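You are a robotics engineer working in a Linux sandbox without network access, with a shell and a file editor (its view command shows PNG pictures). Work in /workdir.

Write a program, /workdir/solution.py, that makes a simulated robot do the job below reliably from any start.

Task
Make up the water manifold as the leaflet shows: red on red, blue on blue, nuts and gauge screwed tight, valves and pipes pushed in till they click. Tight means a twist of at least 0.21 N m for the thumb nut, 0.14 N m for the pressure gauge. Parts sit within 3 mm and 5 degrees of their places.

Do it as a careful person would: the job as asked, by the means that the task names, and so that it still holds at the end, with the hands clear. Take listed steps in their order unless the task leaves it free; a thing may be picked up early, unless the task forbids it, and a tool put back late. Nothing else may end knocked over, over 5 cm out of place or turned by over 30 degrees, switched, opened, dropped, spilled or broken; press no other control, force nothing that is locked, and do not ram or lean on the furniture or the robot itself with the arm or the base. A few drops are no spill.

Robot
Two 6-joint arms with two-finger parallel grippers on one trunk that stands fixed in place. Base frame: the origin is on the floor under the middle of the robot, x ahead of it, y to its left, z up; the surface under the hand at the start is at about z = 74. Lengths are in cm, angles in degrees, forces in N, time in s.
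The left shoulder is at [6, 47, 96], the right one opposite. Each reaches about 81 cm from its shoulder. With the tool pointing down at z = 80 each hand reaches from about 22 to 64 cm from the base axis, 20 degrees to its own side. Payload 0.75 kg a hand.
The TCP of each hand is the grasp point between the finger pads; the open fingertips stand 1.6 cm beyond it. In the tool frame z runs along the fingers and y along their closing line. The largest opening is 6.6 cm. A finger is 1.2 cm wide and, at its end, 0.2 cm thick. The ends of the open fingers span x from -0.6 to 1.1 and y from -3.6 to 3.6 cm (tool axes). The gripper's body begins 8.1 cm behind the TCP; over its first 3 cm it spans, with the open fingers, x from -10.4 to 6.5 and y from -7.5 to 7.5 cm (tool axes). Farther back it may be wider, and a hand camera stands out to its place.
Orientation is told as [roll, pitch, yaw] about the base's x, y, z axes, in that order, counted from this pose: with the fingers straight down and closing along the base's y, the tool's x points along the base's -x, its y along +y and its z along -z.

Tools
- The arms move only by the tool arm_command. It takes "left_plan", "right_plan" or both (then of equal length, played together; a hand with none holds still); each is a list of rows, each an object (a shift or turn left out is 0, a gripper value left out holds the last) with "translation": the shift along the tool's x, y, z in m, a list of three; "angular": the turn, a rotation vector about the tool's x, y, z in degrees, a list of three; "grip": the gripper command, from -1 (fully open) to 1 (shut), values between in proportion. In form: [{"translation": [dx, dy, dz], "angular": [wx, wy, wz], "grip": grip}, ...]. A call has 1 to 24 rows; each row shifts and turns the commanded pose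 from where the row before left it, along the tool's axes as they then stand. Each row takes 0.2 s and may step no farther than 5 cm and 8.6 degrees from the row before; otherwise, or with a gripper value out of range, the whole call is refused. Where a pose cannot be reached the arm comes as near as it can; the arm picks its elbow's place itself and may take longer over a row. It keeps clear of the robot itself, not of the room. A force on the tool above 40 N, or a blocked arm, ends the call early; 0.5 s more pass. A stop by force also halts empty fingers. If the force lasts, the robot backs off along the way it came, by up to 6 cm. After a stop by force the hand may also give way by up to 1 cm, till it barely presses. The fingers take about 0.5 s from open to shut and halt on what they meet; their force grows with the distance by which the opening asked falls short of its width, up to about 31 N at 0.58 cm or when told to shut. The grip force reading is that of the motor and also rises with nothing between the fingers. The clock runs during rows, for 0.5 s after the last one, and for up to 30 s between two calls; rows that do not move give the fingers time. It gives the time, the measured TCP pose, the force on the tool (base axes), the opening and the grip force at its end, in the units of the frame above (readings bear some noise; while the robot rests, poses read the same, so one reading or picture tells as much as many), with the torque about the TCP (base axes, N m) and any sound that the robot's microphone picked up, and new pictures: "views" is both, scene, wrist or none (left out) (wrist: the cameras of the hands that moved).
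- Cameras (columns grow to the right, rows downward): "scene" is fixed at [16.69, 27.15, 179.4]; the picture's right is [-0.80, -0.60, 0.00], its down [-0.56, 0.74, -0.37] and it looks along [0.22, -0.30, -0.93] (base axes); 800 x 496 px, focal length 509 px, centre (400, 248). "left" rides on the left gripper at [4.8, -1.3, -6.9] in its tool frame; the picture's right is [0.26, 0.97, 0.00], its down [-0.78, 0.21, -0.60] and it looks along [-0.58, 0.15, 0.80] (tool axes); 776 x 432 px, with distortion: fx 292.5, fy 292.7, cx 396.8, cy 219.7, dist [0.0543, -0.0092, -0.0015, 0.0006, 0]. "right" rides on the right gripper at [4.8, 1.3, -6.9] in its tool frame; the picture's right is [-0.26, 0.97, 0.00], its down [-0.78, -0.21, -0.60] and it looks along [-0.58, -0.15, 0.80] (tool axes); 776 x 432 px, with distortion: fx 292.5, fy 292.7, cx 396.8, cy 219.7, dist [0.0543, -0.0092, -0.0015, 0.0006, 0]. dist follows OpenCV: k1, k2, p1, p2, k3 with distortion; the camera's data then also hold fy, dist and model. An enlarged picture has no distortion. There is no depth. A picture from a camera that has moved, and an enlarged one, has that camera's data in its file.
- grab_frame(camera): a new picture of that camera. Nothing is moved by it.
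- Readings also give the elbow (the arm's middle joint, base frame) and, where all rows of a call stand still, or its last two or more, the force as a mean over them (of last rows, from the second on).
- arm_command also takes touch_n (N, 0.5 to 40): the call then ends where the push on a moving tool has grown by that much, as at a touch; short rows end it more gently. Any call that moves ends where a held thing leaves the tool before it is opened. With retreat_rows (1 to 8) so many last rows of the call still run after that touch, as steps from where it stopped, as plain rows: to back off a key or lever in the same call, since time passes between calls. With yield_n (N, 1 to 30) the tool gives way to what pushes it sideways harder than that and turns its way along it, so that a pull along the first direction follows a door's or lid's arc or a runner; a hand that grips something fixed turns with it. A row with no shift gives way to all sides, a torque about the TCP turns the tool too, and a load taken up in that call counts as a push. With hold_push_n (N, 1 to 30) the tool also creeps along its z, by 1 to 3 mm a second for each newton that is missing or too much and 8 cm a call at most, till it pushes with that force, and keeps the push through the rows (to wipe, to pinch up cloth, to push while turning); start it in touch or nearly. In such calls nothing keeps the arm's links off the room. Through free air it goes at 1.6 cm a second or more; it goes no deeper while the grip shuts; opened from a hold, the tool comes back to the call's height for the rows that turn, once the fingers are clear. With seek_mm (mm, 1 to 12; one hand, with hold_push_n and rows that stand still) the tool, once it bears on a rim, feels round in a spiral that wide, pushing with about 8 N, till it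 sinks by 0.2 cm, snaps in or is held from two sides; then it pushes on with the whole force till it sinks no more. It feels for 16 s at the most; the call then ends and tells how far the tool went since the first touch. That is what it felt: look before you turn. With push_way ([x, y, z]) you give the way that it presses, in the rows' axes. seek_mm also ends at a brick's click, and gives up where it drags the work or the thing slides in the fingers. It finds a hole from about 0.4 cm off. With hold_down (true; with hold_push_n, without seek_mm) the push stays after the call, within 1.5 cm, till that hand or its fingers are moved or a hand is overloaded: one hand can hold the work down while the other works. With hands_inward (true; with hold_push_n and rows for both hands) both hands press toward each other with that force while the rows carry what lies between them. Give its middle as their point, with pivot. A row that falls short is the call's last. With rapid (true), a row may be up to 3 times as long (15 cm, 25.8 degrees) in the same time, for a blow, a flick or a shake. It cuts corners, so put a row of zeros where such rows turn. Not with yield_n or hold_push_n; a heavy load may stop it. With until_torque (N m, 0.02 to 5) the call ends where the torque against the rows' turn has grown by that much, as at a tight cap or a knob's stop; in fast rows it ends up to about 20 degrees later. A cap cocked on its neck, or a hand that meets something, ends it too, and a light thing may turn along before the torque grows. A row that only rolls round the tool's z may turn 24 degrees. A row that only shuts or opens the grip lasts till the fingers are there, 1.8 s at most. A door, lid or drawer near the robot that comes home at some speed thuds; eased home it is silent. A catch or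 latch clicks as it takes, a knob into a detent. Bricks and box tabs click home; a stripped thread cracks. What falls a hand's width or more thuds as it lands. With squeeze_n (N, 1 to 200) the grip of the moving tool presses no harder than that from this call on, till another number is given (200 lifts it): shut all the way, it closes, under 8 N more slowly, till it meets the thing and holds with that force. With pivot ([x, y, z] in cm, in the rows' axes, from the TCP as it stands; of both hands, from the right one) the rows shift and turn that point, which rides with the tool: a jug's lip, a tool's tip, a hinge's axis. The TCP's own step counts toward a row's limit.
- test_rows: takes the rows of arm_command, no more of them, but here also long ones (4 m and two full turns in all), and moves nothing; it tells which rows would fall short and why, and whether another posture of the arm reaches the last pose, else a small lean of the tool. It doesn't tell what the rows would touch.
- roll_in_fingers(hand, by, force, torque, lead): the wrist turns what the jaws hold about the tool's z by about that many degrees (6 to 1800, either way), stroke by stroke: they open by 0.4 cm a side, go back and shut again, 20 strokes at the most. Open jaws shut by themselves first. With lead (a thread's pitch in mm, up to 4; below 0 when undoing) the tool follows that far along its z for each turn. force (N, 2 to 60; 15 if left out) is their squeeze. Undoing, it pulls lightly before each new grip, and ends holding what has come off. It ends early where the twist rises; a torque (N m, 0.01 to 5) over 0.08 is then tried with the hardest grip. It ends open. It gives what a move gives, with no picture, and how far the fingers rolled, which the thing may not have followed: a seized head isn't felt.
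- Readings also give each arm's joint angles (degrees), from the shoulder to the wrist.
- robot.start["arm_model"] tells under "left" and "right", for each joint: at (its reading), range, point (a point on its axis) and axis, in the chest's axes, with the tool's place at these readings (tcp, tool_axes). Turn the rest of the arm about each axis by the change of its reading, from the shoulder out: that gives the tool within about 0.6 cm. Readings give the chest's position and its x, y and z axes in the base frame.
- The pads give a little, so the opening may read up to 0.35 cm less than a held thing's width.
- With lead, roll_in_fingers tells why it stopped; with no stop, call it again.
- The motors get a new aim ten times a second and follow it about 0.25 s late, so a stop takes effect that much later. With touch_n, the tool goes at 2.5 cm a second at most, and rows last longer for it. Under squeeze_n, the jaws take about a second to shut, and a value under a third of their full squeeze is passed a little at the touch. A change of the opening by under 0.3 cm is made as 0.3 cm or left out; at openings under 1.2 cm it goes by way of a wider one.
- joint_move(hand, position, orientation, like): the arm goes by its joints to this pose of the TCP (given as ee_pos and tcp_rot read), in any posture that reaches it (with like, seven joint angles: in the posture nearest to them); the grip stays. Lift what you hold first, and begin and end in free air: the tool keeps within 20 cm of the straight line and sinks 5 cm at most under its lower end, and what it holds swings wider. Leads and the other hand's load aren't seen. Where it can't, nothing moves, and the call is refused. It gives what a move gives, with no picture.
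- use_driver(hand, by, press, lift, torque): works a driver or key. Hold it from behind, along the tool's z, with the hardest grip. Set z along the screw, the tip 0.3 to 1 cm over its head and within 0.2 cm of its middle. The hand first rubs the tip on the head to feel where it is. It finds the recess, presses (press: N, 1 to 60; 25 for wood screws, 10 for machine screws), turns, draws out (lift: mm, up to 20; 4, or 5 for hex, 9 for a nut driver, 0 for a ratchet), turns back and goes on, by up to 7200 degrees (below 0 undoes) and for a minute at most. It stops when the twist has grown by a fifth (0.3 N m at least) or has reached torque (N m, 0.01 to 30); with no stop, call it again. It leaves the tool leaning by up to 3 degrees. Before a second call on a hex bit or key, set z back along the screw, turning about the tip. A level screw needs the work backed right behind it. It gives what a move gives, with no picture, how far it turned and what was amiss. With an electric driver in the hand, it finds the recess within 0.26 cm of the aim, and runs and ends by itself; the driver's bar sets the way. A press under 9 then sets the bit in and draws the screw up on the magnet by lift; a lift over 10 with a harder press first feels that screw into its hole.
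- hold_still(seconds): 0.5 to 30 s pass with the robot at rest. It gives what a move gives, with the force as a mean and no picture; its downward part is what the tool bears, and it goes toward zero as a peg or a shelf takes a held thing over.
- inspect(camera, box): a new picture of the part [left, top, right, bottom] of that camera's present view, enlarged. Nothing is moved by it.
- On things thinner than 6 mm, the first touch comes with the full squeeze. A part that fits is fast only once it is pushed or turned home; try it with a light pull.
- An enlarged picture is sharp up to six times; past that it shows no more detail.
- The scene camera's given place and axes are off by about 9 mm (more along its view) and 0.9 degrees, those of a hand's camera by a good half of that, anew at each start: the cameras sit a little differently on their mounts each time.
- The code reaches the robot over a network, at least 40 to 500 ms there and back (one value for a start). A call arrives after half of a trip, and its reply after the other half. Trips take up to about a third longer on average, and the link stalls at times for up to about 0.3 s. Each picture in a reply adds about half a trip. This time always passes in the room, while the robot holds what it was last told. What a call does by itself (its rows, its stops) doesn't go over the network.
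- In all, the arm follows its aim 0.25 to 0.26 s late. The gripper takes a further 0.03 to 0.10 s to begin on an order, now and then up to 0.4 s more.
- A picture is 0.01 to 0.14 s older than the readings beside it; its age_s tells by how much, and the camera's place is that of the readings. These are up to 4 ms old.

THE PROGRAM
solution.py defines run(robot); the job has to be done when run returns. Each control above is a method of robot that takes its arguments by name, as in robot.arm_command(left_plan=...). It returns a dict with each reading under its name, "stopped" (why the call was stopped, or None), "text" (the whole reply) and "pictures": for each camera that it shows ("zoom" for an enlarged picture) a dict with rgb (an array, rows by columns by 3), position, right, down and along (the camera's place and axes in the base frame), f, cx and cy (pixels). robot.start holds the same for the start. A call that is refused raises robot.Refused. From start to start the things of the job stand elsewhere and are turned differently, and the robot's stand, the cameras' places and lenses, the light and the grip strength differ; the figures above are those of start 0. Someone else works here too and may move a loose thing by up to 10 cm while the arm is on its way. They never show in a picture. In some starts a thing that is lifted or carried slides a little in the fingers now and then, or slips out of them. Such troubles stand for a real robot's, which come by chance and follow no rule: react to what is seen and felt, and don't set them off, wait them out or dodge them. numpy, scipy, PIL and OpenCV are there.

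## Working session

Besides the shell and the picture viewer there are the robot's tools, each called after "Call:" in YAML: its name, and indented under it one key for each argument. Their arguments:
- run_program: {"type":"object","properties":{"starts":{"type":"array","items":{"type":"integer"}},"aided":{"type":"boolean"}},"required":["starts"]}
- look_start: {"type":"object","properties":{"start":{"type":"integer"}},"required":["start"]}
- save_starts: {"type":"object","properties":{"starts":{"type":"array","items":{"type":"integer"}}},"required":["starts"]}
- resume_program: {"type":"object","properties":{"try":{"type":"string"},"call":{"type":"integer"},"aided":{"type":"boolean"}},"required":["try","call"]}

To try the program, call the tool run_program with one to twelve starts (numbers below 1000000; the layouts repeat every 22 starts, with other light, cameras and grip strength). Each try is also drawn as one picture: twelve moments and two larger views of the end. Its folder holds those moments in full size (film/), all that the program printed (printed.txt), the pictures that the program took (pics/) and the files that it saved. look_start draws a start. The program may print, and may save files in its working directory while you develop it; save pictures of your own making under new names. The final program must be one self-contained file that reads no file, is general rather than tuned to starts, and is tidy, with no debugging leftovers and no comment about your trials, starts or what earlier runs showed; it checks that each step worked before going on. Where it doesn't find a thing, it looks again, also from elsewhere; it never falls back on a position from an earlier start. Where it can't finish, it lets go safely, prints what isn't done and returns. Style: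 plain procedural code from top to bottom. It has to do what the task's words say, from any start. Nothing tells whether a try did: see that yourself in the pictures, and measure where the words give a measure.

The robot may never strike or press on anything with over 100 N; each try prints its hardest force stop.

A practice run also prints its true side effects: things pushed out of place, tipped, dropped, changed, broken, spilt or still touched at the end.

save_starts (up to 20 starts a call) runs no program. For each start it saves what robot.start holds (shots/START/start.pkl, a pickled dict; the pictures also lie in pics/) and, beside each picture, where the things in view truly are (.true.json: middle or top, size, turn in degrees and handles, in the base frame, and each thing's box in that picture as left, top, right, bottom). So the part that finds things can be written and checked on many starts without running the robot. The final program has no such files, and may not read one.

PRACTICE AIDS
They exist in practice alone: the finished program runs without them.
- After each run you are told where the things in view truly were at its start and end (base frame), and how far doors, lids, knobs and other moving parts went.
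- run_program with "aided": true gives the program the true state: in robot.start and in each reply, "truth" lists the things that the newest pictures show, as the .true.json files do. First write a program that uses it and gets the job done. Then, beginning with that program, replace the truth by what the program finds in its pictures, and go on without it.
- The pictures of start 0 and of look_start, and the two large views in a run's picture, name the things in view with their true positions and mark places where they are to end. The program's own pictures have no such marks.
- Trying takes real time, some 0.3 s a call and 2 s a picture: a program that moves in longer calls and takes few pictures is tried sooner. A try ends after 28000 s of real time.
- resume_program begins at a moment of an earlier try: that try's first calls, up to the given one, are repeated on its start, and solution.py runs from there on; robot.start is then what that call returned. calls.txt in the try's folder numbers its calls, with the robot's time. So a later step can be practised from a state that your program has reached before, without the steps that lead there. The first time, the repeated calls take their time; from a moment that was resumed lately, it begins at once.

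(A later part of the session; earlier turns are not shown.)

View /workdir/view/a.png

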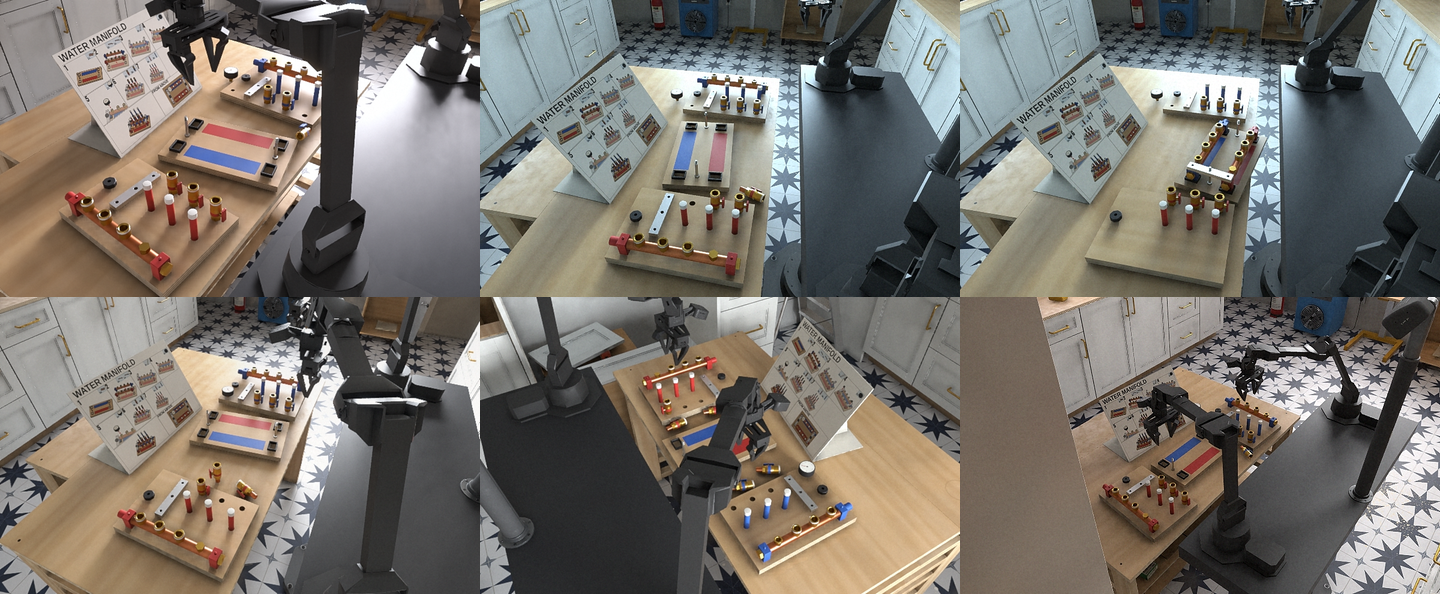

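```bash
cd /workdir; wc -l src/*.py; cat src/g_room.py src/h_hands.py
```

```text
    89 src/a_geom.py
    52 src/b_arm_model.py
   121 src/c_rays.py
   185 src/d_parts.py
   217 src/e_fit.py
    98 src/g_room.py
   352 src/h_hands.py
   299 src/i_plan.py
   424 src/j_skills.py
   290 src/k_find.py
   200 src/l_board.py
   110 src/m_main.py
  2437 total
# ---------------------------------------------------------------- free space

CELL = 0.25
# The boxes of the gripper's body in the tool's frame: rail, camera, motor block and wrist.
HAND_BOXES = (((-2.2, 2.2), (-7.5, 7.5), (-9.3, -6.7)), ((2.2, 6.3), (-2.3, 2.3), (-8.7, -6.5)),
              ((-10.4, -2), (-2.4, 2.4), (-13, -8.7)), ((-3.2, 3.2), (-3.2, 3.2), (-23, -9.3)))
# Balls round the hand (x, y, z in the tool's frame, and radius) that the robot keeps off its own stand.
GUARD_BALLS = np.array([(0, 0, 0, 7.3), (0, 0, -9, 9.3), (-8, 0, -11, 6.1), (0, 0, -20, 6.5)])


def box_corners(thing):
    return apply(thing.pose, list(product(*zip(thing.shape.low, thing.shape.high))))


def make_room(things):
    """The things' heights as seen from above and, at each level, how far each spot lies beside what is higher."""
    things = [thing for thing in things if thing.kind != 'table']
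    corners = np.concatenate([box_corners(thing) for thing in things] or [np.zeros((1, 3))])
    origin = np.r_[corners.min(0)[:2] - 5, TABLE]
    tops = np.full(((corners.max(0) + 5 - origin)[:2] / CELL).astype(int), TABLE)
    for thing in things:
        cells = ((box_corners(thing) - origin)[:, :2] / CELL).astype(int)
        x, y = np.mgrid[cells[:, 0].min():cells[:, 0].max() + 1, cells[:, 1].min():cells[:, 1].max() + 1].reshape(2, -1)
        eye = centre_of(thing) + Z * 400
        rays = unit(np.c_[origin[:2] + (np.c_[x, y] + 0.5) * CELL, np.full(len(x), eye[2] - 400)] - eye)
        tops[x, y] = np.maximum(tops[x, y], eye[2] + cast([thing], eye, rays)[0] * rays[:, 2])
    beside = [np.zeros(tops.shape, np.uint8)]
    for level in np.arange(TABLE, tops.max() + 2 * CELL, CELL):
        free = cv2.distanceTransform((tops < level + 0.05).astype(np.uint8), cv2.DIST_L2, 5)
        beside.append((np.clip(free, 0.5, 25) * 10 - 5).astype(np.uint8))
    return Record(origin=origin, tops=tops, beside=np.array(beside))


def top_at(room, points):
    cells = np.clip(((points[..., :2] - room.origin[:2]) / CELL).astype(int), 0, np.array(room.tops.shape) - 1)
    return room.tops[cells[..., 0], cells[..., 1]]


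def clearance(room, points, radii=0.0):
    """The least sideways gap between balls at these points and the things in the room; 0 or less where they touch."""
    cells = (points - room.origin) / CELL
    cells[..., 2] += 1 - radii / CELL
    x, y, z = (np.clip(cells[..., axis].astype(int), 0, size - 1) for axis, size in enumerate(np.roll(room.beside.shape, -1)))
    return (room.beside[z, x, y] * (CELL / 10) - radii).min(-1)


def spread_out(poses, points):
    """The points as they lie at each of the poses."""
    return points @ np.swapaxes(poses[..., :3, :3], -1, -2) + poses[..., None, :3, 3]


def finger_section(z):
    """The least and greatest x of a finger, and its inner and outer face, at these z."""
    return [np.interp(-z, -FINGER[:, 0], column) for column in FINGER[:, 1:].T]


@cache
def hand_balls():
    """Points all over the shut hand in the tool's frame, each with a radius and with the way it moves as the hand opens."""
    rows = []
    for z in np.r_[np.arange(1.6, -2.0, -0.5), np.arange(-2.2, -7.5, -0.9)]:
        x0, x1, inner, outer = finger_section(z)
        rows += [(x, side * y, z, max(0, -0.05 * z), side / 2) for x in np.linspace(x0, x1, 4) for y in (inner, outer) for side in (-1, 1)]
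    for limits in HAND_BOXES:
        axes = [np.linspace(low + 0.3, high - 0.3, int((high - low) / 1.9) + 2) for low, high in limits]
        rows += [(*point, 0.8, 0) for point in product(*axes) if any(value in axis[[0, -1]] for value, axis in zip(point, axes))]
    return np.array(rows)


def hand_clearance(room, tools, openings):
    """The gap between the room's things and the hand, at each of these tool poses."""
    balls = hand_balls()
    spread = tools[:, None, :3, 1] * np.reshape(openings, (-1, 1, 1)) * balls[:, 4:]
    return clearance(room, spread_out(tools, balls[:, :3]) + spread, balls[:, 3])


def arm_clearance(room, arm, tools, openings):
    """The gap between the room's things and the hand with its forearm."""
    wrists = tools[:, :3, 3] - HAND_LENGTH * tools[:, :3, 2]
    forearms = wrists[:, None] + unit(arm.shoulder - wrists)[:, None] * np.arange(0, 25, 4)[:, None]
    return np.minimum(hand_clearance(room, tools, openings), clearance(room, forearms, 3.5))


def stand_clearance(arm, tools):
    """The gap between the hand and the robot's stand, which is a beam with a column under the shoulder."""
    x, y, z = np.moveaxis(spread_out(tools, GUARD_BALLS[:, :3]) - arm.shoulder, -1, 0)
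    beam = np.hypot(np.maximum(x - 9.2, 0), np.maximum(z + 15.1, 0))
    column = np.hypot(np.maximum(np.hypot(x, y) - 7.2, 0), np.maximum(z + 6, 0))
    return (np.minimum(beam, column) - GUARD_BALLS[:, 3]).min(-1)


@cache
def skin_of(kind, colour):
    """Points all over a thing, in its own frame."""
    points = np.concatenate([outline_points(make_thing(kind, colour), eye)[0] for eye in 300 * np.eye(3)])
    return points[np.unique(np.round(points / 0.6), axis=0, return_index=True)[1]]


# ---------------------------------------------------------------- where the hands truly are

OFFSETS, SAG, MOUNT, FRAME, LOCAL = slice(0, 6), slice(6, 8), slice(8, 14), slice(14, 20), slice(20, 26)
ERROR_SPREAD = np.array([1.0, 1.0, 1.2, 2.8, 1.5, 2.8, 0.3, 0.5, 0.3, 0.3, 0.5, 0.35, 0.35, 0.35,
                         1.2, 1.2, 0.5, 0.2, 0.2, 0.6, 0.07, 0.07, 0.07, 0.15, 0.15, 0.15])
# For each joint: how far its friction holds it back, how much that scatters, and how much a load changes it (degrees).
PLAY, LAG_SCATTER = np.array([0.11, 1.15, 0.28, 0.12, 0.22, 0.12]), np.array([0.07, 0.12, 0.17, 0.12, 0.14, 0.13])
LAG_CHANGE = np.array([0.1, 1.2, 0.5, 0.2, 0.25, 0.1])
STIFFNESS = np.array([0.75, 2.3, 4.2, 1.36, 0.65, 0.18])  # N m per degree
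TABLE_FRAME = pose((45, 0, TABLE))
OPEN, SEEN = 6.6, 0.45
FEET = {'header': [(-STUD_X, 0, 0), (STUD_X, 0, 0)], 'bar': [(0, -2, 0), (0, 2, 0)]}


class Setback(Exception):
    """A step did not work out."""


def read_pose(reply, name):
    return pose(reply[name + '_ee_pos'], Rotation.from_euler('xyz', reply[name + '_tcp_rot'], True).as_matrix() @ TOOL_DOWN)


def lag_doubt(share):
    return (share * LAG_CHANGE)[:, None, None] ** 2 * np.diag([1, 0.08])


def make_arm(start, name):
    """An arm: its readings, its commanded pose, its joints' friction and the errors of its readings."""
    shoulder, read = np.add(start['chest position'], start['arm_model'][name]['point'][1]), read_pose(start, name)
    return Record(name=name, side=np.sign(shoulder[1]), shoulder=shoulder, read=read, command=read,
                  joints=backward(shoulder, read)[0], width=start[name + '_gripper_width'],
                  mount=inverse(read) @ make_view(start['pictures'][name]).pose,
                  bias=np.zeros(6), play=PLAY.copy(), lag_covariance=lag_doubt(1.0),
                  errors=np.zeros(len(ERROR_SPREAD)), covariance=np.diag(ERROR_SPREAD ** 2), held=None, hold=None,
                  origin=None, target=None, failures=[], has_bearings=False)


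def joint_errors(joints, errors):
    """How far the joints stand from their readings: a fixed offset, and a sag that grows with the reach."""
    upper, forearm = np.sin(np.radians([joints[1] + UPPER_BEND, joints[1] + joints[2]]))
    return errors[OFFSETS] + np.r_[0, errors[SAG] * (1.5 * upper + forearm - 1.8, forearm - 1), 0, 0, 0]


def tool_at(arm, joints, errors):
    tool = forward(arm.shoulder, joints + joint_errors(joints, errors))[0]
    return about(TABLE_FRAME, errors[FRAME]) @ tool @ twist_pose(errors[LOCAL])


def tool_pose(arm):
    return tool_at(arm, arm.joints, arm.errors)


def camera_pose(arm, errors):
    return tool_at(arm, arm.joints, errors) @ arm.mount @ twist_pose(errors[MOUNT])


def true_joints(arm, tools):
    """The true joint angles that bring the tool to these poses, and the reach that is left."""
    return backward(arm.shoulder, inverse(about(TABLE_FRAME, arm.errors[FRAME])) @ tools @ inverse(twist_pose(arm.errors[LOCAL])))


def joints_to_read(arm, tool):
    joints = true_joints(arm, tool)[0]
    return joints - joint_errors(joints, arm.errors)


def take_readings(job, reply):
    job.heard += str(reply.get('heard') or '')
    for arm in job.arms:
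        arm.read, arm.width = read_pose(reply, arm.name), reply[arm.name + '_gripper_width']
        before, arm.joints = arm.joints, backward(arm.shoulder, arm.read)[0]
        fading = np.ones(len(arm.errors))
        fading[LOCAL] = np.exp(-norm(arm.joints - before) / 30)
        arm.errors = arm.errors * fading
        arm.covariance = arm.covariance * np.outer(fading, fading) + np.diag((1 - fading ** 2) * ERROR_SPREAD ** 2)
        if arm.held:
            arm.held.pose = tool_pose(arm) @ arm.hold


def learn_errors(arm, view, camera, frame, things, freedoms, others, wide):
    """Fits the things to a hand camera's view and corrects the arm's errors by it (a Kalman filter).

    camera gives that camera's pose among the things for any errors.
    """
    view.pose = camera(arm.errors)
    nudged = [camera(arm.errors + 0.01 * nudge) @ inverse(view.pose) for nudge in np.eye(len(arm.errors))]
    slope = np.array([pose_twist(inverse(frame) @ move @ frame) / 0.01 for move in nudged]).T
    expected = slope @ arm.covariance @ slope.T
    unsure = bool((np.sqrt(np.diag(expected)) > np.repeat([0.2, 0.4], 3)).any())
    result = fit(view, things, [freedom(things, frame, np.linalg.cholesky(expected))] + freedoms, others, [0] * unsure + wide)
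    result.good = result.count > 60 and result.share > SEEN
    if result.good:
        gain = arm.covariance @ slope.T @ inverse(expected)
        left = 0.9 * result.covariance + 0.1 * inverse(inverse(expected) + np.diag([1e2] * 3 + [25.0] * 3))
        arm.errors = arm.errors + gain @ pose_twist(inverse(frame) @ inverse(result.moves[0]) @ frame)
        arm.covariance = arm.covariance + gain @ (left - expected) @ gain.T
        view.pose = inverse(result.moves[0]) @ view.pose
    return result


def fingers_of(arm, tool, kind='finger'):
    return [make_thing(kind, side, tool @ pose(Y * side * arm.width / 2)) for side in (-1, 1)]


def hand_view(job, arm):
    return make_view(send(job, arm, [arm.command], views='wrist')['pictures'][arm.name])


def calibrate_camera(job, arm):
    """Finds how the hand camera sits on its mount from the fingertips in its picture."""
    tips = fingers_of(arm, np.eye(4), 'fingertip')
    return learn_errors(arm, hand_view(job, arm), lambda errors: arm.mount @ twist_pose(errors[MOUNT]), np.eye(4),
                        tips, [], [], []).good


def standing(job):
    return [thing for thing in without(job.things, [arm.held for arm in job.arms]) if not is_lost(thing)]


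def group_of(job, thing):
    """The thing and all that rests on it."""
    resting = without([other for other in job.things if other.base is thing], [arm.held for arm in job.arms])
    return [thing] + [member for other in resting for member in group_of(job, other)]


def room_without(job, thing):
    return make_room(without(standing(job), group_of(job, thing)))


def top_down(job):
    """The things on the table, each before those that rest on it."""
    return [member for thing in standing(job) if thing.base is None for member in group_of(job, thing) if member.kind != 'table']


def move_group(job, thing, move):
    for member in group_of(job, thing):
        member.pose = move @ member.pose


def slack_of(thing):
    """How far a thing may lie from where it was seen last: shifts and turns about its middle."""
    if thing.kind in (*BASES, 'header', 'bar'):
        return np.array([0.25, 0.25, 0, 0, 0, 2.0 if thing.kind == 'bar' else 0.6])
    if thing.pose[2, 2] < 0.9:
        return np.array([0.3, 0.3, 0.05, 3.0, 3.0, 3.0])
    tilt, rise = 0.8 * (thing.kind != 'nut'), 0.08 * (thing.depth > 0 and not (thing.seat and thing.seat.done))
    return np.array([0.25, 0.25, rise, tilt, tilt, 5.0 * (thing.kind == 'valve')])


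def look(job, arm, focus=()):
    """Takes a picture with the hand camera and corrects the hand's pose by it, and the places of the things in focus.

    focus lists things with their slack, each before those that rest on it. Gives the view with the share of all
    edges that were found, and with that share for each thing in focus.
    """
    view, things, tool = hand_view(job, arm), standing(job), tool_pose(arm)
    arm.covariance[LOCAL, LOCAL] += np.diag(ERROR_SPREAD[LOCAL] ** 2) / 3
    loose, slacks = top_down(job), {id(thing): slack for thing, slack in focus}
    freedoms = [freedom(group_of(job, thing), pose(centre_of(thing)), slacks.get(id(thing), 0.35 * slack_of(thing)))
                for thing in loose]
    result = learn_errors(arm, view, lambda errors: camera_pose(arm, errors), tool, things, freedoms,
                          fingers_of(arm, tool) + [arm.held] * bool(arm.held), [1 + index_of(loose, thing) for thing, _ in focus])
    if arm.held:
        arm.held.pose = tool_pose(arm) @ arm.hold
    debug('look', result.count, result.share, base_twist(tool, tool_pose(arm)))  #dbg
    snap(view, [Record(shape=t.shape, pose=inverse(result.moves[0]) @ p) for t, p in zip(things, result.poses)], fingers_of(arm, tool_pose(arm)) + [arm.held] * bool(arm.held))  #dbg
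    view.share, view.shares = result.share * result.good, []
    for thing, _ in focus:
        group = [index_of(things, other) for other in group_of(job, thing)]
        count = result.counts[group].sum()
        view.shares.append(result.shares[group] @ result.counts[group] / count if result.good and count >= 15 else 0.0)
        found = inverse(result.moves[0]) @ result.poses[group[0]]
        debug('  focus', thing.kind, count, view.shares[-1], base_twist(thing.pose, found))  #dbg
        if min(view.shares) > SEEN:
            move_group(job, thing, found @ inverse(thing.pose))
    return view


def see_held(job, arm, view, slack=1.0):
    """Finds how the part sits between the fingers; gives the share of its edges that were found."""
    tool, part = tool_pose(arm), arm.held
    view.pose = camera_pose(arm, arm.errors)
    spread = np.c_[np.diag([0.15, 0.03, 0.15, 0.5, 2.5, 0.5]), np.r_[0, 0, 0, 2.5 * arm.hold[:3, :3] @ GRIP[part.kind][2]]]
    spread = np.linalg.cholesky(spread @ spread.T) * slack
    result = fit(view, [part], [freedom([part], tool @ pose(PAD), spread)], standing(job) + fingers_of(arm, tool), [0])
    share = result.share * (result.count >= 15)
    debug('held', result.count, share, pose_twist(inverse(tool @ pose(PAD)) @ result.moves[0] @ tool @ pose(PAD)))  #dbg
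    if share > SEEN:
        part.pose, arm.hold = result.poses[0], inverse(tool) @ result.poses[0]
    snap(view, [part], standing(job) + fingers_of(arm, tool), 'h')  #dbg
    return share


# ---------------------------------------------------------------- moving the hands

def forget_command(arm):
    """Goes on from the measured pose after the robot has changed the commanded one by itself."""
    arm.command, arm.bias, arm.lag_covariance = arm.read, np.zeros(6), lag_doubt(1.0) + np.diag([0.3, 0])


def send(job, arm, commands, grip=None, **options):
    """Plays commanded poses as rows, till their end or a stop."""
    rows = []
    for command in commands:
        twist = base_twist(arm.command, command)
        count = int(max(norm(twist[:3]) / 4.9, norm(twist[3:]) / 8.4) / (3 if options.get('rapid') else 1)) + 1
        for _ in range(count):
            before, arm.command = arm.command, twisted(arm.command, twist / count)
            step = pose_twist(inverse(before) @ arm.command)
            rows.append({'translation': (step[:3] / 100).tolist(), 'angular': step[3:].tolist()})
    if grip is not None:
        rows[0]['grip'] = grip
    for first in range(0, len(rows), 24):
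        reply = job.robot.arm_command(**{arm.name + '_plan': rows[first:first + 24]}, **options)
        take_readings(job, reply)
        reply['short'] = bool(reply['stopped']) or any('out of reach' in key for key in reply)
        if reply['short']:
            forget_command(arm)
            break
    return reply


def joint_lag(arm):
    return backward(arm.shoulder, arm.command)[0] - arm.joints


def follow(job, arm, path, free=True, **options):
    """Moves through joint readings. Each joint is commanded ahead by as much as its friction holds it back."""
    start, way, commands = arm.joints, np.zeros(6), []
    for before, joints in zip([start, *path], path):
        way = np.clip(way + (joints - before) / 0.12, -1, 1)
        commands.append(forward(arm.shoulder, np.clip(joints + arm.bias + way * arm.play, JOINT_LOW, JOINT_HIGH))[0])
    reply = send(job, arm, commands + commands[-1:], **options)
    arm.lag_covariance = arm.lag_covariance + lag_doubt(min(0.05 + np.abs(arm.joints - start).max() / 40, 1))
    if free and not reply['short']:
        debug('  lag', arm.name[0], arm.joints.round(0), way.round(0), joint_lag(arm), arm.bias, arm.held and arm.held.kind)  #dbg
        learn_lag(arm, way)
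    return reply


def learn_lag(arm, way):
    """Corrects each joint's sag and friction by how far it stayed behind its command (a Kalman filter)."""
    slope = np.c_[np.ones(6), way] * (np.abs(way) > 0.9)[:, None]
    across = np.einsum('jab,jb->ja', arm.lag_covariance, slope)
    gain = across / ((across * slope).sum(1) + LAG_SCATTER ** 2)[:, None]
    change = gain * (joint_lag(arm) - arm.bias - way * arm.play)[:, None]
    arm.bias, arm.play = arm.bias + change[:, 0], np.clip(arm.play + change[:, 1], 0.4 * PLAY, 2 * PLAY)
    arm.lag_covariance = arm.lag_covariance - gain[:, :, None] * across[:, None]


def eased(count):
    """Fractions of a way that start and end gently."""
    return 0.5 - 0.5 * np.cos(np.pi * np.arange(1, count + 1) / count)


def glide(job, arm, goal, step=1.5, **options):
    """Moves the tool along a straight line."""
    start = tool_pose(arm)
    twist = base_twist(start, goal)
    count = int(max(norm(twist[:3]) / step, norm(twist[3:]) / (3 * step))) + 1
    return follow(job, arm, [joints_to_read(arm, twisted(start, twist * share)) for share in eased(count)], **options)


def miss_of(arm, goal):
    """How far the hand, or the foot of the part in it, is from a goal in cm; height and turn count for less."""
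    tool, points = tool_pose(arm), apply(arm.hold, FEET.get(arm.held.kind, [(0, 0, 0)])) if arm.held else PAD[None]
    offsets = (apply(tool, points) - apply(goal, points)) * (1, 1, 0.4)
    return np.hypot(norm(offsets, axis=1).max(), gap(tool, goal)[1] / 15)


def settle(job, arm, goal, tolerance):
    """Glides to a goal and corrects what the readings show to be missing."""
    for _ in range(4):
        if miss_of(arm, goal) < tolerance:
            break
        glide(job, arm, goal)
        debug('  settle', miss_of(arm, goal), base_twist(goal, tool_pose(arm)))  #dbg


def grip_for(width):
    return float(np.clip(1 - 2 * width / OPEN, -1, 1))


def set_opening(job, arm, width, **options):
    return send(job, arm, [arm.command], grip=grip_for(width), **options)


def raised(arm, tool, rise):
    """The tool's pose so much higher, drawn in toward the shoulder as far as the reach asks."""
    wrist = tool[:3, 3] - HAND_LENGTH * tool[:3, 2] - arm.shoulder
    allowed = np.sqrt(max(max(norm(wrist), 56) ** 2 - (wrist[2] + rise) ** 2, 400))
    return shifted(tool, np.r_[min(allowed - norm(wrist[:2]), 0) * unit(wrist[:2]), rise])


def load_clearance(room, arm, tools, opening):
    """The gap between the room's things and the hand with what it holds."""
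    gaps = arm_clearance(room, arm, tools, opening)
    if arm.held:
        gaps = np.minimum(gaps, clearance(room, spread_out(tools @ arm.hold, skin_of(arm.held.kind, arm.held.colour)), 0.2))
    return gaps


def paced(path, tools):
    """A path of joint readings cut into rows that start and end gently."""
    lengths = np.r_[0, np.cumsum([max(np.divide(gap(a, b), (3.0, 7.5))) + 1e-6 for a, b in zip(tools, tools[1:])])]
    count = int(lengths[-1]) + 4
    speeds = np.minimum(np.minimum(np.arange(count), np.arange(count)[::-1]) + 0.5, 3)
    return np.array([np.interp(np.cumsum(speeds) / speeds.sum() * lengths[-1], lengths, column) for column in path.T]).T


def way_over(room, arm, goal):
    """The lowest way up, across and down to a tool pose that keeps well clear of the room's things."""
    start = tool_pose(arm)
    for height in max(start[2, 3], goal[2, 3]) + np.arange(0, 33, 3.0):
        up, down = (np.unwrap([joints_to_read(arm, raised(arm, end, rise)) for rise in np.linspace(0, height - end[2, 3], 8)],
                              period=360, axis=0) for end in (start, goal))
        path = np.clip(np.r_[up, np.linspace(up[-1], down[-1], 40), down[::-1]], JOINT_LOW + 2, JOINT_HIGH - 2)
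        tools = np.array([tool_at(arm, joints, arm.errors) for joints in path])
        gaps = load_clearance(room, arm, tools, arm.width)
        if load_clearance(room, arm, pose(Z * -2.0) @ tools[8:-8], arm.width).min() > 2.0 and gaps.min() > min(gaps[0], gaps[-1], 1) - 0.3:
            return paced(path, tools)
    raise Setback('no clear way for the arm was found')


def still_held(arm):
    if arm.held and arm.width < min(width_for(arm.held.kind, inverse(arm.hold)), GRIP[arm.held.kind][0]) - 0.6:
        part, arm.held = arm.held, None
        lose(part)
        raise Setback(f'the {name_of(part)} slipped out of the fingers')


def travel(job, arm, goal):
    room = make_room(standing(job))
    for _ in range(3):
        reply = follow(job, arm, way_over(room, arm, goal))
        still_held(arm)
        if not reply['short']:
            return
    raise Setback('the arm was stopped on its way')


def parking_pose(arm):
    azimuth = 60 * arm.side
    return pose(arm.shoulder + turn(Z * azimuth) @ (18, 0, 5), tool_rotation(azimuth))


def park(job, arm):
    if gap(tool_pose(arm), parking_pose(arm))[0] > 6:
        travel(job, arm, parking_pose(arm))
    arm.target = None
```

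```bash
cd /workdir; cat src/j_skills.py
```

```text
# ---------------------------------------------------------------- taking and putting parts

LOAD, STROKE, SAG_MARGIN, TWIST_MARGIN = {'header': 1.0}, 150, 1.5, 0.13
LEAD_IN = {'nut': 0.57, 'gauge': 0.27}  # how far a part sinks before its thread begins
FINGERTIP, FIRM_SLACK = np.array([0.33, 0, 1.6]), np.array([0.08, 0.08, 0.2, 0.6, 0.6, 0])


def look_at(job, arm, thing, slack=None, member=None):
    """Looks at a thing, and more widely if it isn't found well at once. Gives the view.

    The board or tray in which a part stands is looked for too, and so is a member of the thing's group.
    """
    outer = [(root_of(thing), slack_of(root_of(thing)))] * (thing.depth > 0)
    focus = outer + [(thing, slack_of(thing) if slack is None else np.array(slack))]
    focus += [(member, 0.35 * slack_of(member))] if member else []
    for widening, enough in ((1, 0.62), (3, SEEN)):
        view = look(job, arm, [(other, widening * spread) for other, spread in focus])
        if view.shares[len(outer)] > enough:
            return view
    if thing.kind == 'tray':
        return view
    if thing.kind not in BASES and not (thing.seat and (thing.seat.fast or thing.seat.done)):
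        lose(thing)
    raise Setback(f'the {name_of(thing)} is not where it was')


def hover_height(job, arm, tool, least, opening):
    """How far above a tool pose the hand and its load are safe even if they arrive a little off."""
    rises = np.arange(least, 16, 0.5)
    gaps = load_clearance(make_room(standing(job)), arm, np.array([shifted(tool, Z * (rise - 1.2)) for rise in rises]), opening)
    return rises[np.argmax(np.r_[gaps[:-1] > 1.3, True])]


def approach(job, route):
    """Brings the open hand over a part and looks where that truly lies; tells whether the grasp still serves."""
    arm, part, hold = route.arm, route.part, route.hold
    planned = part.pose = part.pose @ route.spin
    for other in without(job.arms, [arm]):
        park(job, other)
    arm.target, opening = planned @ hold, opening_for(part.kind, hold)
    opening -= NARROWING * (arm_clearance(route.room, arm, arm.target[None], opening)[0] <= 0.1)
    top = apply(planned, skin_of(part.kind, part.colour))[:, 2].max()
    rise = hover_height(job, arm, arm.target, np.clip(top + 0.7 - apply(arm.target, FINGERTIP)[2], 2, 7), opening)
    travel(job, arm, raised(arm, arm.target, rise + SAG_MARGIN))
    set_opening(job, arm, opening)
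    for _ in range(4):
        look_at(job, arm, part)
        if gap(part.pose, planned)[0] > 1.5:
            return False
        above = raised(arm, part.pose @ hold, rise)
        far = miss_of(arm, above) > 0.8
        settle(job, arm, above, 0.15)
        if not far:
            break
    return np.isfinite(grasp_costs(room_without(job, part), arm, part, part.pose, hold[None])[0])


def grip(job, route):
    """Lowers the open fingers round a part, guided by the hand camera, and shuts them."""
    arm, part, hold = route.arm, route.part, route.hold
    deeper = Z * -0.35 * (part.kind == 'valve' and is_lying(part))
    if (tool_pose(arm) - part.pose @ hold)[2, 3] > RISE + 1.5:
        settle(job, arm, shifted(part.pose @ hold, Z * RISE), 0.2)
    glide(job, arm, shifted(part.pose @ hold, Z * 0.3), step=0.8)
    look_at(job, arm, part)
    settle(job, arm, shifted(part.pose @ hold, deeper), 0.12)
    if miss_of(arm, part.pose @ hold) > 0.45:
        raise Setback(f'the fingers did not get round the {name_of(part)}')
    set_opening(job, arm, 0, squeeze_n=200)
    debug('gripped', arm.width, base_twist(part.pose @ hold, tool_pose(arm)))  #dbg
    if abs(arm.width + 0.05 - width_for(part.kind, hold)) > 0.4:
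        raise Setback(f'the fingers missed the {name_of(part)}')
    arm.hold = inverse(tool_pose(arm)) @ part.pose
    arm.hold[1, 3] -= apply(arm.hold @ hold, PAD)[1]


def reach_for(job, parts, goals):
    """Plans how to bring one of the parts to one of the goals, and grips that part. Gives the route."""
    for _ in range(4):
        route = best_route(job, parts, goals)
        say('route', name_of(route.part), route.arm.name, route.cost, route.part.pose[:3, 3], 'lean', angle_between((route.part.pose @ route.spin @ route.hold)[:3, 2], -Z))  #dbg
        if approach(job, route):
            grip(job, route)
            route.arm.held = route.part
            return route
    raise Setback(f'the hand did not get over the {name_of(parts[0])}')


def check_load(job, arm, view):
    still_held(arm)
    if see_held(job, arm, view) < SEEN and see_held(job, arm, view, 4.0) < SEEN:
        raise Setback(f'the {name_of(arm.held)} is not seen in the hand')


def lift(job, arm):
    """Lifts the gripped part out of its place and looks how it sits in the hand."""
    part = arm.held
    above = shifted(tool_pose(arm), Z * (part.depth + 1.8))
    arm.origin = make_place(part.base, inverse(part.base.pose) @ part.pose, part.depth)
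    lift_off(part)
    arm.lag_covariance = arm.lag_covariance + lag_doubt(LOAD.get(part.kind, 0.3))
    glide(job, arm, above, step=0.8)
    settle(job, arm, above, 0.4)
    check_load(job, arm, look(job, arm))


def tool_over(arm, place, spin, rise):
    return shifted(pose_of(place) @ spin, Z * rise) @ inverse(arm.hold)


def height_over(arm, place):
    return (arm.held.pose[:3, 3] - pose_of(place)[:3, 3])[2]


def look_at_place(job, arm, place):
    view = look_at(job, arm, root_of(place.base), member=place.base.base and place.base) if place.depth else look(job, arm)
    check_load(job, arm, view)


def aim(job, arm, place, spin, rise, tolerance):
    """Brings the held part to this height over its place by looking and correcting."""
    for _ in range(4):
        look_at_place(job, arm, place)
        goal = tool_over(arm, place, spin, rise)
        miss = miss_of(arm, goal)
        debug('aim', miss)  #dbg
        settle(job, arm, goal, tolerance)
        if miss < 3 * tolerance:
            break


def lower(job, arm, place, spin, rise):
    """Lowers the held part gently; gives how much too high it stays."""
    glide(job, arm, tool_over(arm, place, spin, rise), step=0.4, free=False)
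    debug('lower to', rise, 'at', height_over(arm, place), base_twist(tool_over(arm, place, spin, rise), tool_pose(arm)), joint_lag(arm) - arm.bias)  #dbg
    return height_over(arm, place) - rise


def wiggle(job, arm, place, spin, rise):
    """Presses the held part lightly on its place and feels round in a small spiral; gives how much too high it stays."""
    goal, sway = tool_over(arm, place, spin, rise), 9 * (arm.held.kind == 'bar')
    offsets = [turn(Z * 60 * row) @ X * radius for row, radius in enumerate(np.linspace(0.15, 0.4, 18))] + [0 * X]
    path = [about(pose(pose_of(place)[:3, 3]), np.r_[offset, Z * sway * offset[0]]) @ goal for offset in offsets]
    follow(job, arm, [joints_to_read(arm, tool) for tool in path], free=False)
    debug('wiggle to', rise, 'at', height_over(arm, place), base_twist(goal, tool_pose(arm)), joint_lag(arm) - arm.bias)  #dbg
    return height_over(arm, place) - rise


def start_thread(job, arm, place):
    """Turns the held part a little, in any hold, so that its thread can catch."""
    glide(job, arm, about(pose(pose_of(place)[:3, 3]), (0, 0, -0.3, 0, 0, -12)) @ tool_pose(arm), step=0.8, free=False)


def withstands_pull(job, arm):
    before = tool_pose(arm)
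    glide(job, arm, shifted(before, Z * 0.9), step=0.4, free=False)
    debug('pull rose', (tool_pose(arm) - before)[2, 3])  #dbg
    caught = (tool_pose(arm) - before)[2, 3] < 0.4
    if caught:
        glide(job, arm, before, free=False)
    return caught


def goes_in(job, arm, place, spin):
    """Lowers the held part into its place and feels round where it meets the rim; tells whether it went in."""
    lead_in = LEAD_IN.get(arm.held.kind) if place.seat else None
    for move in (lower, wiggle):
        if move(job, arm, place, spin, place.depth - 0.8) < 0.45 and not lead_in:
            return True
        if lead_in:
            look_at_place(job, arm, place)
            debug('sunk', place.depth - height_over(arm, place), 'tilt', angle_between(arm.held.pose[:3, 2], Z))  #dbg
            if angle_between(arm.held.pose[:3, 2], Z) > 3.5:
                return False
            if height_over(arm, place) < place.depth - lead_in / 2:
                return True
    if lead_in:
        start_thread(job, arm, place)
    return bool(lead_in) and withstands_pull(job, arm)


def viewing_pose(arm, point):
    """A tool pose from which the hand camera looks down on a point."""
    way = (point - arm.shoulder) * (1, 1, 0)
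    spot = arm.shoulder + unit(way) * np.clip(norm(way) - 14, 25, 50)
    return pose(spot, tool_rotation(azimuth_of(way)))


def get_bearings(job, arm):
    """Learns the errors of an arm's readings from its own fingertips and from views of its tray and the board."""
    for width in (3.0, OPEN):
        set_opening(job, arm, width)
        calibrate_camera(job, arm)
    for thing in (min(of_kind(job, 'tray'), key=lambda tray: norm(centre_of(tray) - arm.shoulder)), of_kind(job, 'board')[0]):
        travel(job, arm, viewing_pose(arm, centre_of(thing)))
        if look(job, arm).share < SEEN:
            raise Setback(f'the {arm.name} hand camera does not see the {name_of(thing)}')
    park(job, arm)
    arm.has_bearings = True


def enter(job, arm, place, spin):
    """Starts the held part in its place; where it lands on the rim it is tried again, then a little to each side."""
    arm.target = tool_over(arm, place, spin, 0)
    travel(job, arm, raised(arm, arm.target, hover_height(job, arm, arm.target, place.depth + 1.5, arm.width) + SAG_MARGIN))
    aim(job, arm, place, spin, place.depth + 1.5, 0.2)
    for attempt in range(6):
        aside = make_place(place.base, shifted(place.at, turn(Z * 90 * attempt) @ X * 0.17 * (attempt > 1)), place.depth, seat=place.seat)
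        aim(job, arm, aside, spin, place.depth + 0.4, 0.1)
        if place.depth == 0 or goes_in(job, arm, aside, spin):
            return
        glide(job, arm, tool_over(arm, place, spin, place.depth + 0.6), step=0.5)
    raise Setback(f'the {name_of(arm.held)} did not go in')


def set_down(job, arm, place, spin):
    """Lowers the held part all the way into a place that it has entered, easing it where it sticks."""
    if place.seat and arm.held.kind == 'bar':
        aim(job, arm, place, spin, 1.3, 0.15)
    for _ in range(3):
        if place.depth == 0 or arm.held.kind in SUNK:
            lower(job, arm, place, spin, -0.5)
            return
        if any(move(job, arm, place, spin, -0.5) < 0.85 for move in (lower, wiggle)):
            return
        aim(job, arm, place, spin, 1.3, 0.1)


def let_go(job, arm, place):
    part = arm.held
    set_opening(job, arm, opening_for(part.kind, inverse(arm.hold)))
    come_to_rest(part, place)
    arm.held = None
    arm.lag_covariance = arm.lag_covariance + lag_doubt(LOAD.get(part.kind, 0.3))


def press(job, arm, goal, force):
    """Commands the joints beyond a tool pose by as much as gives this downward force there."""
    joints = joints_to_read(arm, goal)
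    beyond = -force * np.degrees(jacobian(arm.shoulder, joints)[2]) / 100 / STIFFNESS
    aim_now = arm.joints + joint_lag(arm) - arm.bias
    return follow(job, arm, np.linspace(aim_now, joints + beyond, 4)[1:], free=False)


def push_home(job, arm, goal):
    """Pushes down at a tool pose, harder and harder till there is a click."""
    for force in (3, 9, 15, 21, 27, 32):
        reply = press(job, arm, goal, force)
        debug('press', force, base_twist(goal, tool_pose(arm)), joint_lag(arm) - arm.bias, reply[arm.name + '_force'], arm.width)  #dbg
        clicked = 'snap' in job.heard or 'click' in job.heard
        if clicked or reply['short']:
            break
    press(job, arm, tool_pose(arm), 0)
    return clicked


def push_on_top(job, arm, part):
    """Pushes a part home with the shut fingertips on its top, where the pads have slid along it."""
    def tips_over(rise):
        return pose(part.pose[:3, 3] + Z * (part.shape.high[2] + rise), rotation) @ pose(-FINGERTIP)

    rotation = tool_pose(arm)[:3, :3]
    glide(job, arm, shifted(tool_pose(arm), Z * (tips_over(2.0) - tool_pose(arm))[2, 3]), step=0.8)
    for rise in (2.0, 1.0):
        settle(job, arm, tips_over(rise), 0.12)
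        look_at(job, arm, part, FIRM_SLACK)
    settle(job, arm, tips_over(1.0), 0.2)
    set_opening(job, arm, 0)
    settle(job, arm, tips_over(0.6), 0.1)
    glide(job, arm, tips_over(-1.0 * (part.kind == 'valve')), step=0.4, free=False)
    return push_home(job, arm, shifted(tips_over(0), Z * (tool_pose(arm) - tips_over(0))[2, 3]))


def swivel(job, arm, place):
    """Turns the held valve in its socket till its handle points as the leaflet shows; it may roll in the fingers at first."""
    before, extra = np.inf, 0
    for _ in range(8):
        look_at_place(job, arm, place)
        error = yaw_of(inverse(pose_of(place)) @ arm.held.pose)
        extra = (extra + 1) * (abs(error - before) < 0.3 * abs(error))
        goal = about(pose_of(place), (0, 0, 0, 0, 0, -error - np.copysign(extra, error))) @ tool_pose(arm)
        debug('swivel', error, height_over(arm, place), extra)  #dbg
        if abs(error) < 1.3 or not np.isfinite(posture_costs(arm, goal[None])[0][0]):
            return
        glide(job, arm, goal, free=False)
        before = error


def twirl(job, arm, angle, step, **options):
    """Rolls the upright hand about the middle of its fingertips, in 24 rows at most.

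    That point lies off the tool's axis, which the waist and the wrist make up for since they have little friction.
    """
    slope, commands = jacobian(arm.shoulder, arm.joints)[:2, [0, 4]], []
    for roll in np.linspace(0, angle, int(abs(angle) / step) + 2)[1:25]:
        joints = arm.joints + arm.bias
        joints[[0, 4]] += np.linalg.solve(slope, (arm.read[:3, :3] @ (FINGERTIP - turn(Z * roll) @ FINGERTIP))[:2])
        joints[5] += roll
        commands.append(forward(arm.shoulder, joints)[0])
    return send(job, arm, commands, rapid=step > 8.4, **options)


def centre_on(job, arm, part, place):
    """Looks how far a part is screwed in and sets the open hand upright on its axis; gives what is left to go."""
    look_at(job, arm, part, (0.04, 0.04, 0.25, 0.3, 0.3, 0))
    left, rotation = (part.pose - pose_of(place))[2, 3], tool_rotation(yaw_of(tool_pose(arm) @ pose(rotation=TOOL_DOWN)))
    tips = part.pose[:3, 3] + Z * {'nut': 0.62, 'gauge': 2.35}[part.kind]
    debug('centring, left', left, base_twist(pose(tips, rotation) @ pose(-FINGERTIP), tool_pose(arm)))  #dbg
    settle(job, arm, pose(tips, rotation) @ pose(-FINGERTIP), 0.16)
    return left


def twist_in(arm, reply):
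    return -np.dot(reply[arm.name + '_ft_torque'], arm.read[:3, 2])


def tighten(job, arm, wanted):
    """Twists the gripped part on, a little harder each time; tells whether it withstood the wanted twist twice."""
    angle, twists = 2.5, []
    while len(twists) < 7 and sum(twist > wanted for twist in twists) < 2:
        twists.append(twist_in(arm, twirl(job, arm, angle, 5)))
        angle += 0.5 * (twists[-1] < wanted + 0.04)
        debug('twist', twists[-1], arm.joints[5], joint_lag(arm)[5] - arm.bias[5], arm.width)  #dbg
    return sum(twist > wanted for twist in twists) == 2


def screw_down(job, arm, place):
    """Turns the held part down its thread stroke by stroke, slowly near the end; tells whether it got tight."""
    part, tight = arm.held, False
    let_go(job, arm, place)
    part.pose = shifted(pose_of(place), Z * (part.pose - pose_of(place))[2, 3])
    for stroke in range(18):
        twirl(job, arm, -STROKE - arm.joints[5], 24)
        left, seated = centre_on(job, arm, part, place), False
        set_opening(job, arm, 0, squeeze_n=200)
        while arm.joints[5] < STROKE - 20 and not seated:
            reply = twirl(job, arm, STROKE - arm.joints[5], 8.3 if left > 0.35 else 4.2, until_torque=0.18)
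            seated = reply['short'] or twist_in(arm, reply) > 0.25
            debug('stroke', stroke, seated, arm.joints[5], (tool_pose(arm) @ pose(FINGERTIP) - part.pose)[:3, 3], arm.width, reply[arm.name + '_ft_torque'])  #dbg
        tight = seated and tighten(job, arm, TIGHT[part.kind] + TWIST_MARGIN) and left < 0.45
        set_opening(job, arm, sum(GRIP[part.kind][:2]))
        if tight:
            break
        part.pose = shifted(part.pose, Z * -0.08)
    return tight


def make_fast(job, arm, place, spin):
    """Screws or pushes the held part home in its seat, and lets go."""
    part, seat = arm.held, place.seat
    if part.kind in TIGHT:
        seat.fast = screw_down(job, arm, place)
        return
    seat.fast = seat.fast or push_home(job, arm, tool_over(arm, place, spin, 0))
    if part.kind == 'valve':
        swivel(job, arm, place)
    let_go(job, arm, place)
    seat.fast = seat.fast or push_on_top(job, arm, part)


def finish(job, arm, place, spin):
    """Brings home a held part that has entered its place, lets go and looks how it sits."""
    part, seat = arm.held, place.seat
    only_started = seat and part.kind in TIGHT and not can_screw(inverse(arm.hold))
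    fastened = seat and part.kind in (*TIGHT, *SUNK) and not only_started
    if fastened:
        come_to_rest(part, place)
        make_fast(job, arm, place, spin)
    elif only_started:
        start_thread(job, arm, place)
        let_go(job, arm, place)
    else:
        set_down(job, arm, place, spin)
        let_go(job, arm, place)
    glide(job, arm, shifted(tool_pose(arm), Z * 3), step=0.8)
    if not seat or only_started:
        part.pose = shifted(pose_of(place) @ spin, Z * (part.pose - pose_of(place))[2, 3] * bool(seat))
        look_at(job, arm, part)
        say('rested', name_of(part), pose_twist(inverse(pose_of(place) @ spin) @ part.pose))  #dbg
        return
    part.pose = pose_of(place) @ spin
    look_at(job, arm, part, np.r_[FIRM_SLACK[:5], slack_of(part)[5]])
    error = np.abs(pose_twist(inverse(pose_of(place) @ spin) @ part.pose))
    say('put', name_of(part), seat.fast, pose_twist(inverse(pose_of(place) @ spin) @ part.pose))  #dbg
    if (fastened and not seat.fast) or error[:3].max() > 0.4 or error[3:].max() > 3.5:
        raise Setback(f'the {name_of(part)} is not home')
    part.pose[2, 3], seat.done = pose_of(place)[2, 3], True


def put(job, arm, place, spin):
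    job.heard = ''
    enter(job, arm, place, spin)
    save_state(job)  #dbg
    finish(job, arm, place, spin)


def carry(job, parts, goals):
    """Brings one of the parts to one of the goals, by way of rests where one grasp won't do."""
    for _ in range(5):
        route = reach_for(job, parts, goals)
        lift(job, route.arm)
        choice = best_place(route.arm, route)
        if not choice:
            raise Setback(f'the {name_of(route.part)} sits badly in the hand')
        put(job, route.arm, *choice)
        if any(choice[0] is goal for goal in goals):
            return
        parts = [route.part]
    raise Setback(f'the {name_of(parts[0])} did not get to its place')


def fill(job, seat):
    """Fills a seat, or finishes the part that is already in it."""
    place = place_of(job, seat)
    if seat.part and seat.kind in (*TIGHT, *SUNK):
        arm = reach_for(job, [seat.part], [place]).arm
        job.heard, spins = '', grasps_of(seat.kind, seat.colour).spins
        finish(job, arm, place, min(spins, key=lambda spin: gap(pose_of(place) @ spin, seat.part.pose)[1]))
        return
    if not (seat.part or parts_for(job, seat)):
        raise Setback(f'no {name_of(seat)} is found')
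    carry(job, [seat.part] if seat.part else (job.doubt < 4 and part_for(job, seat)) or parts_for(job, seat), [place])
```

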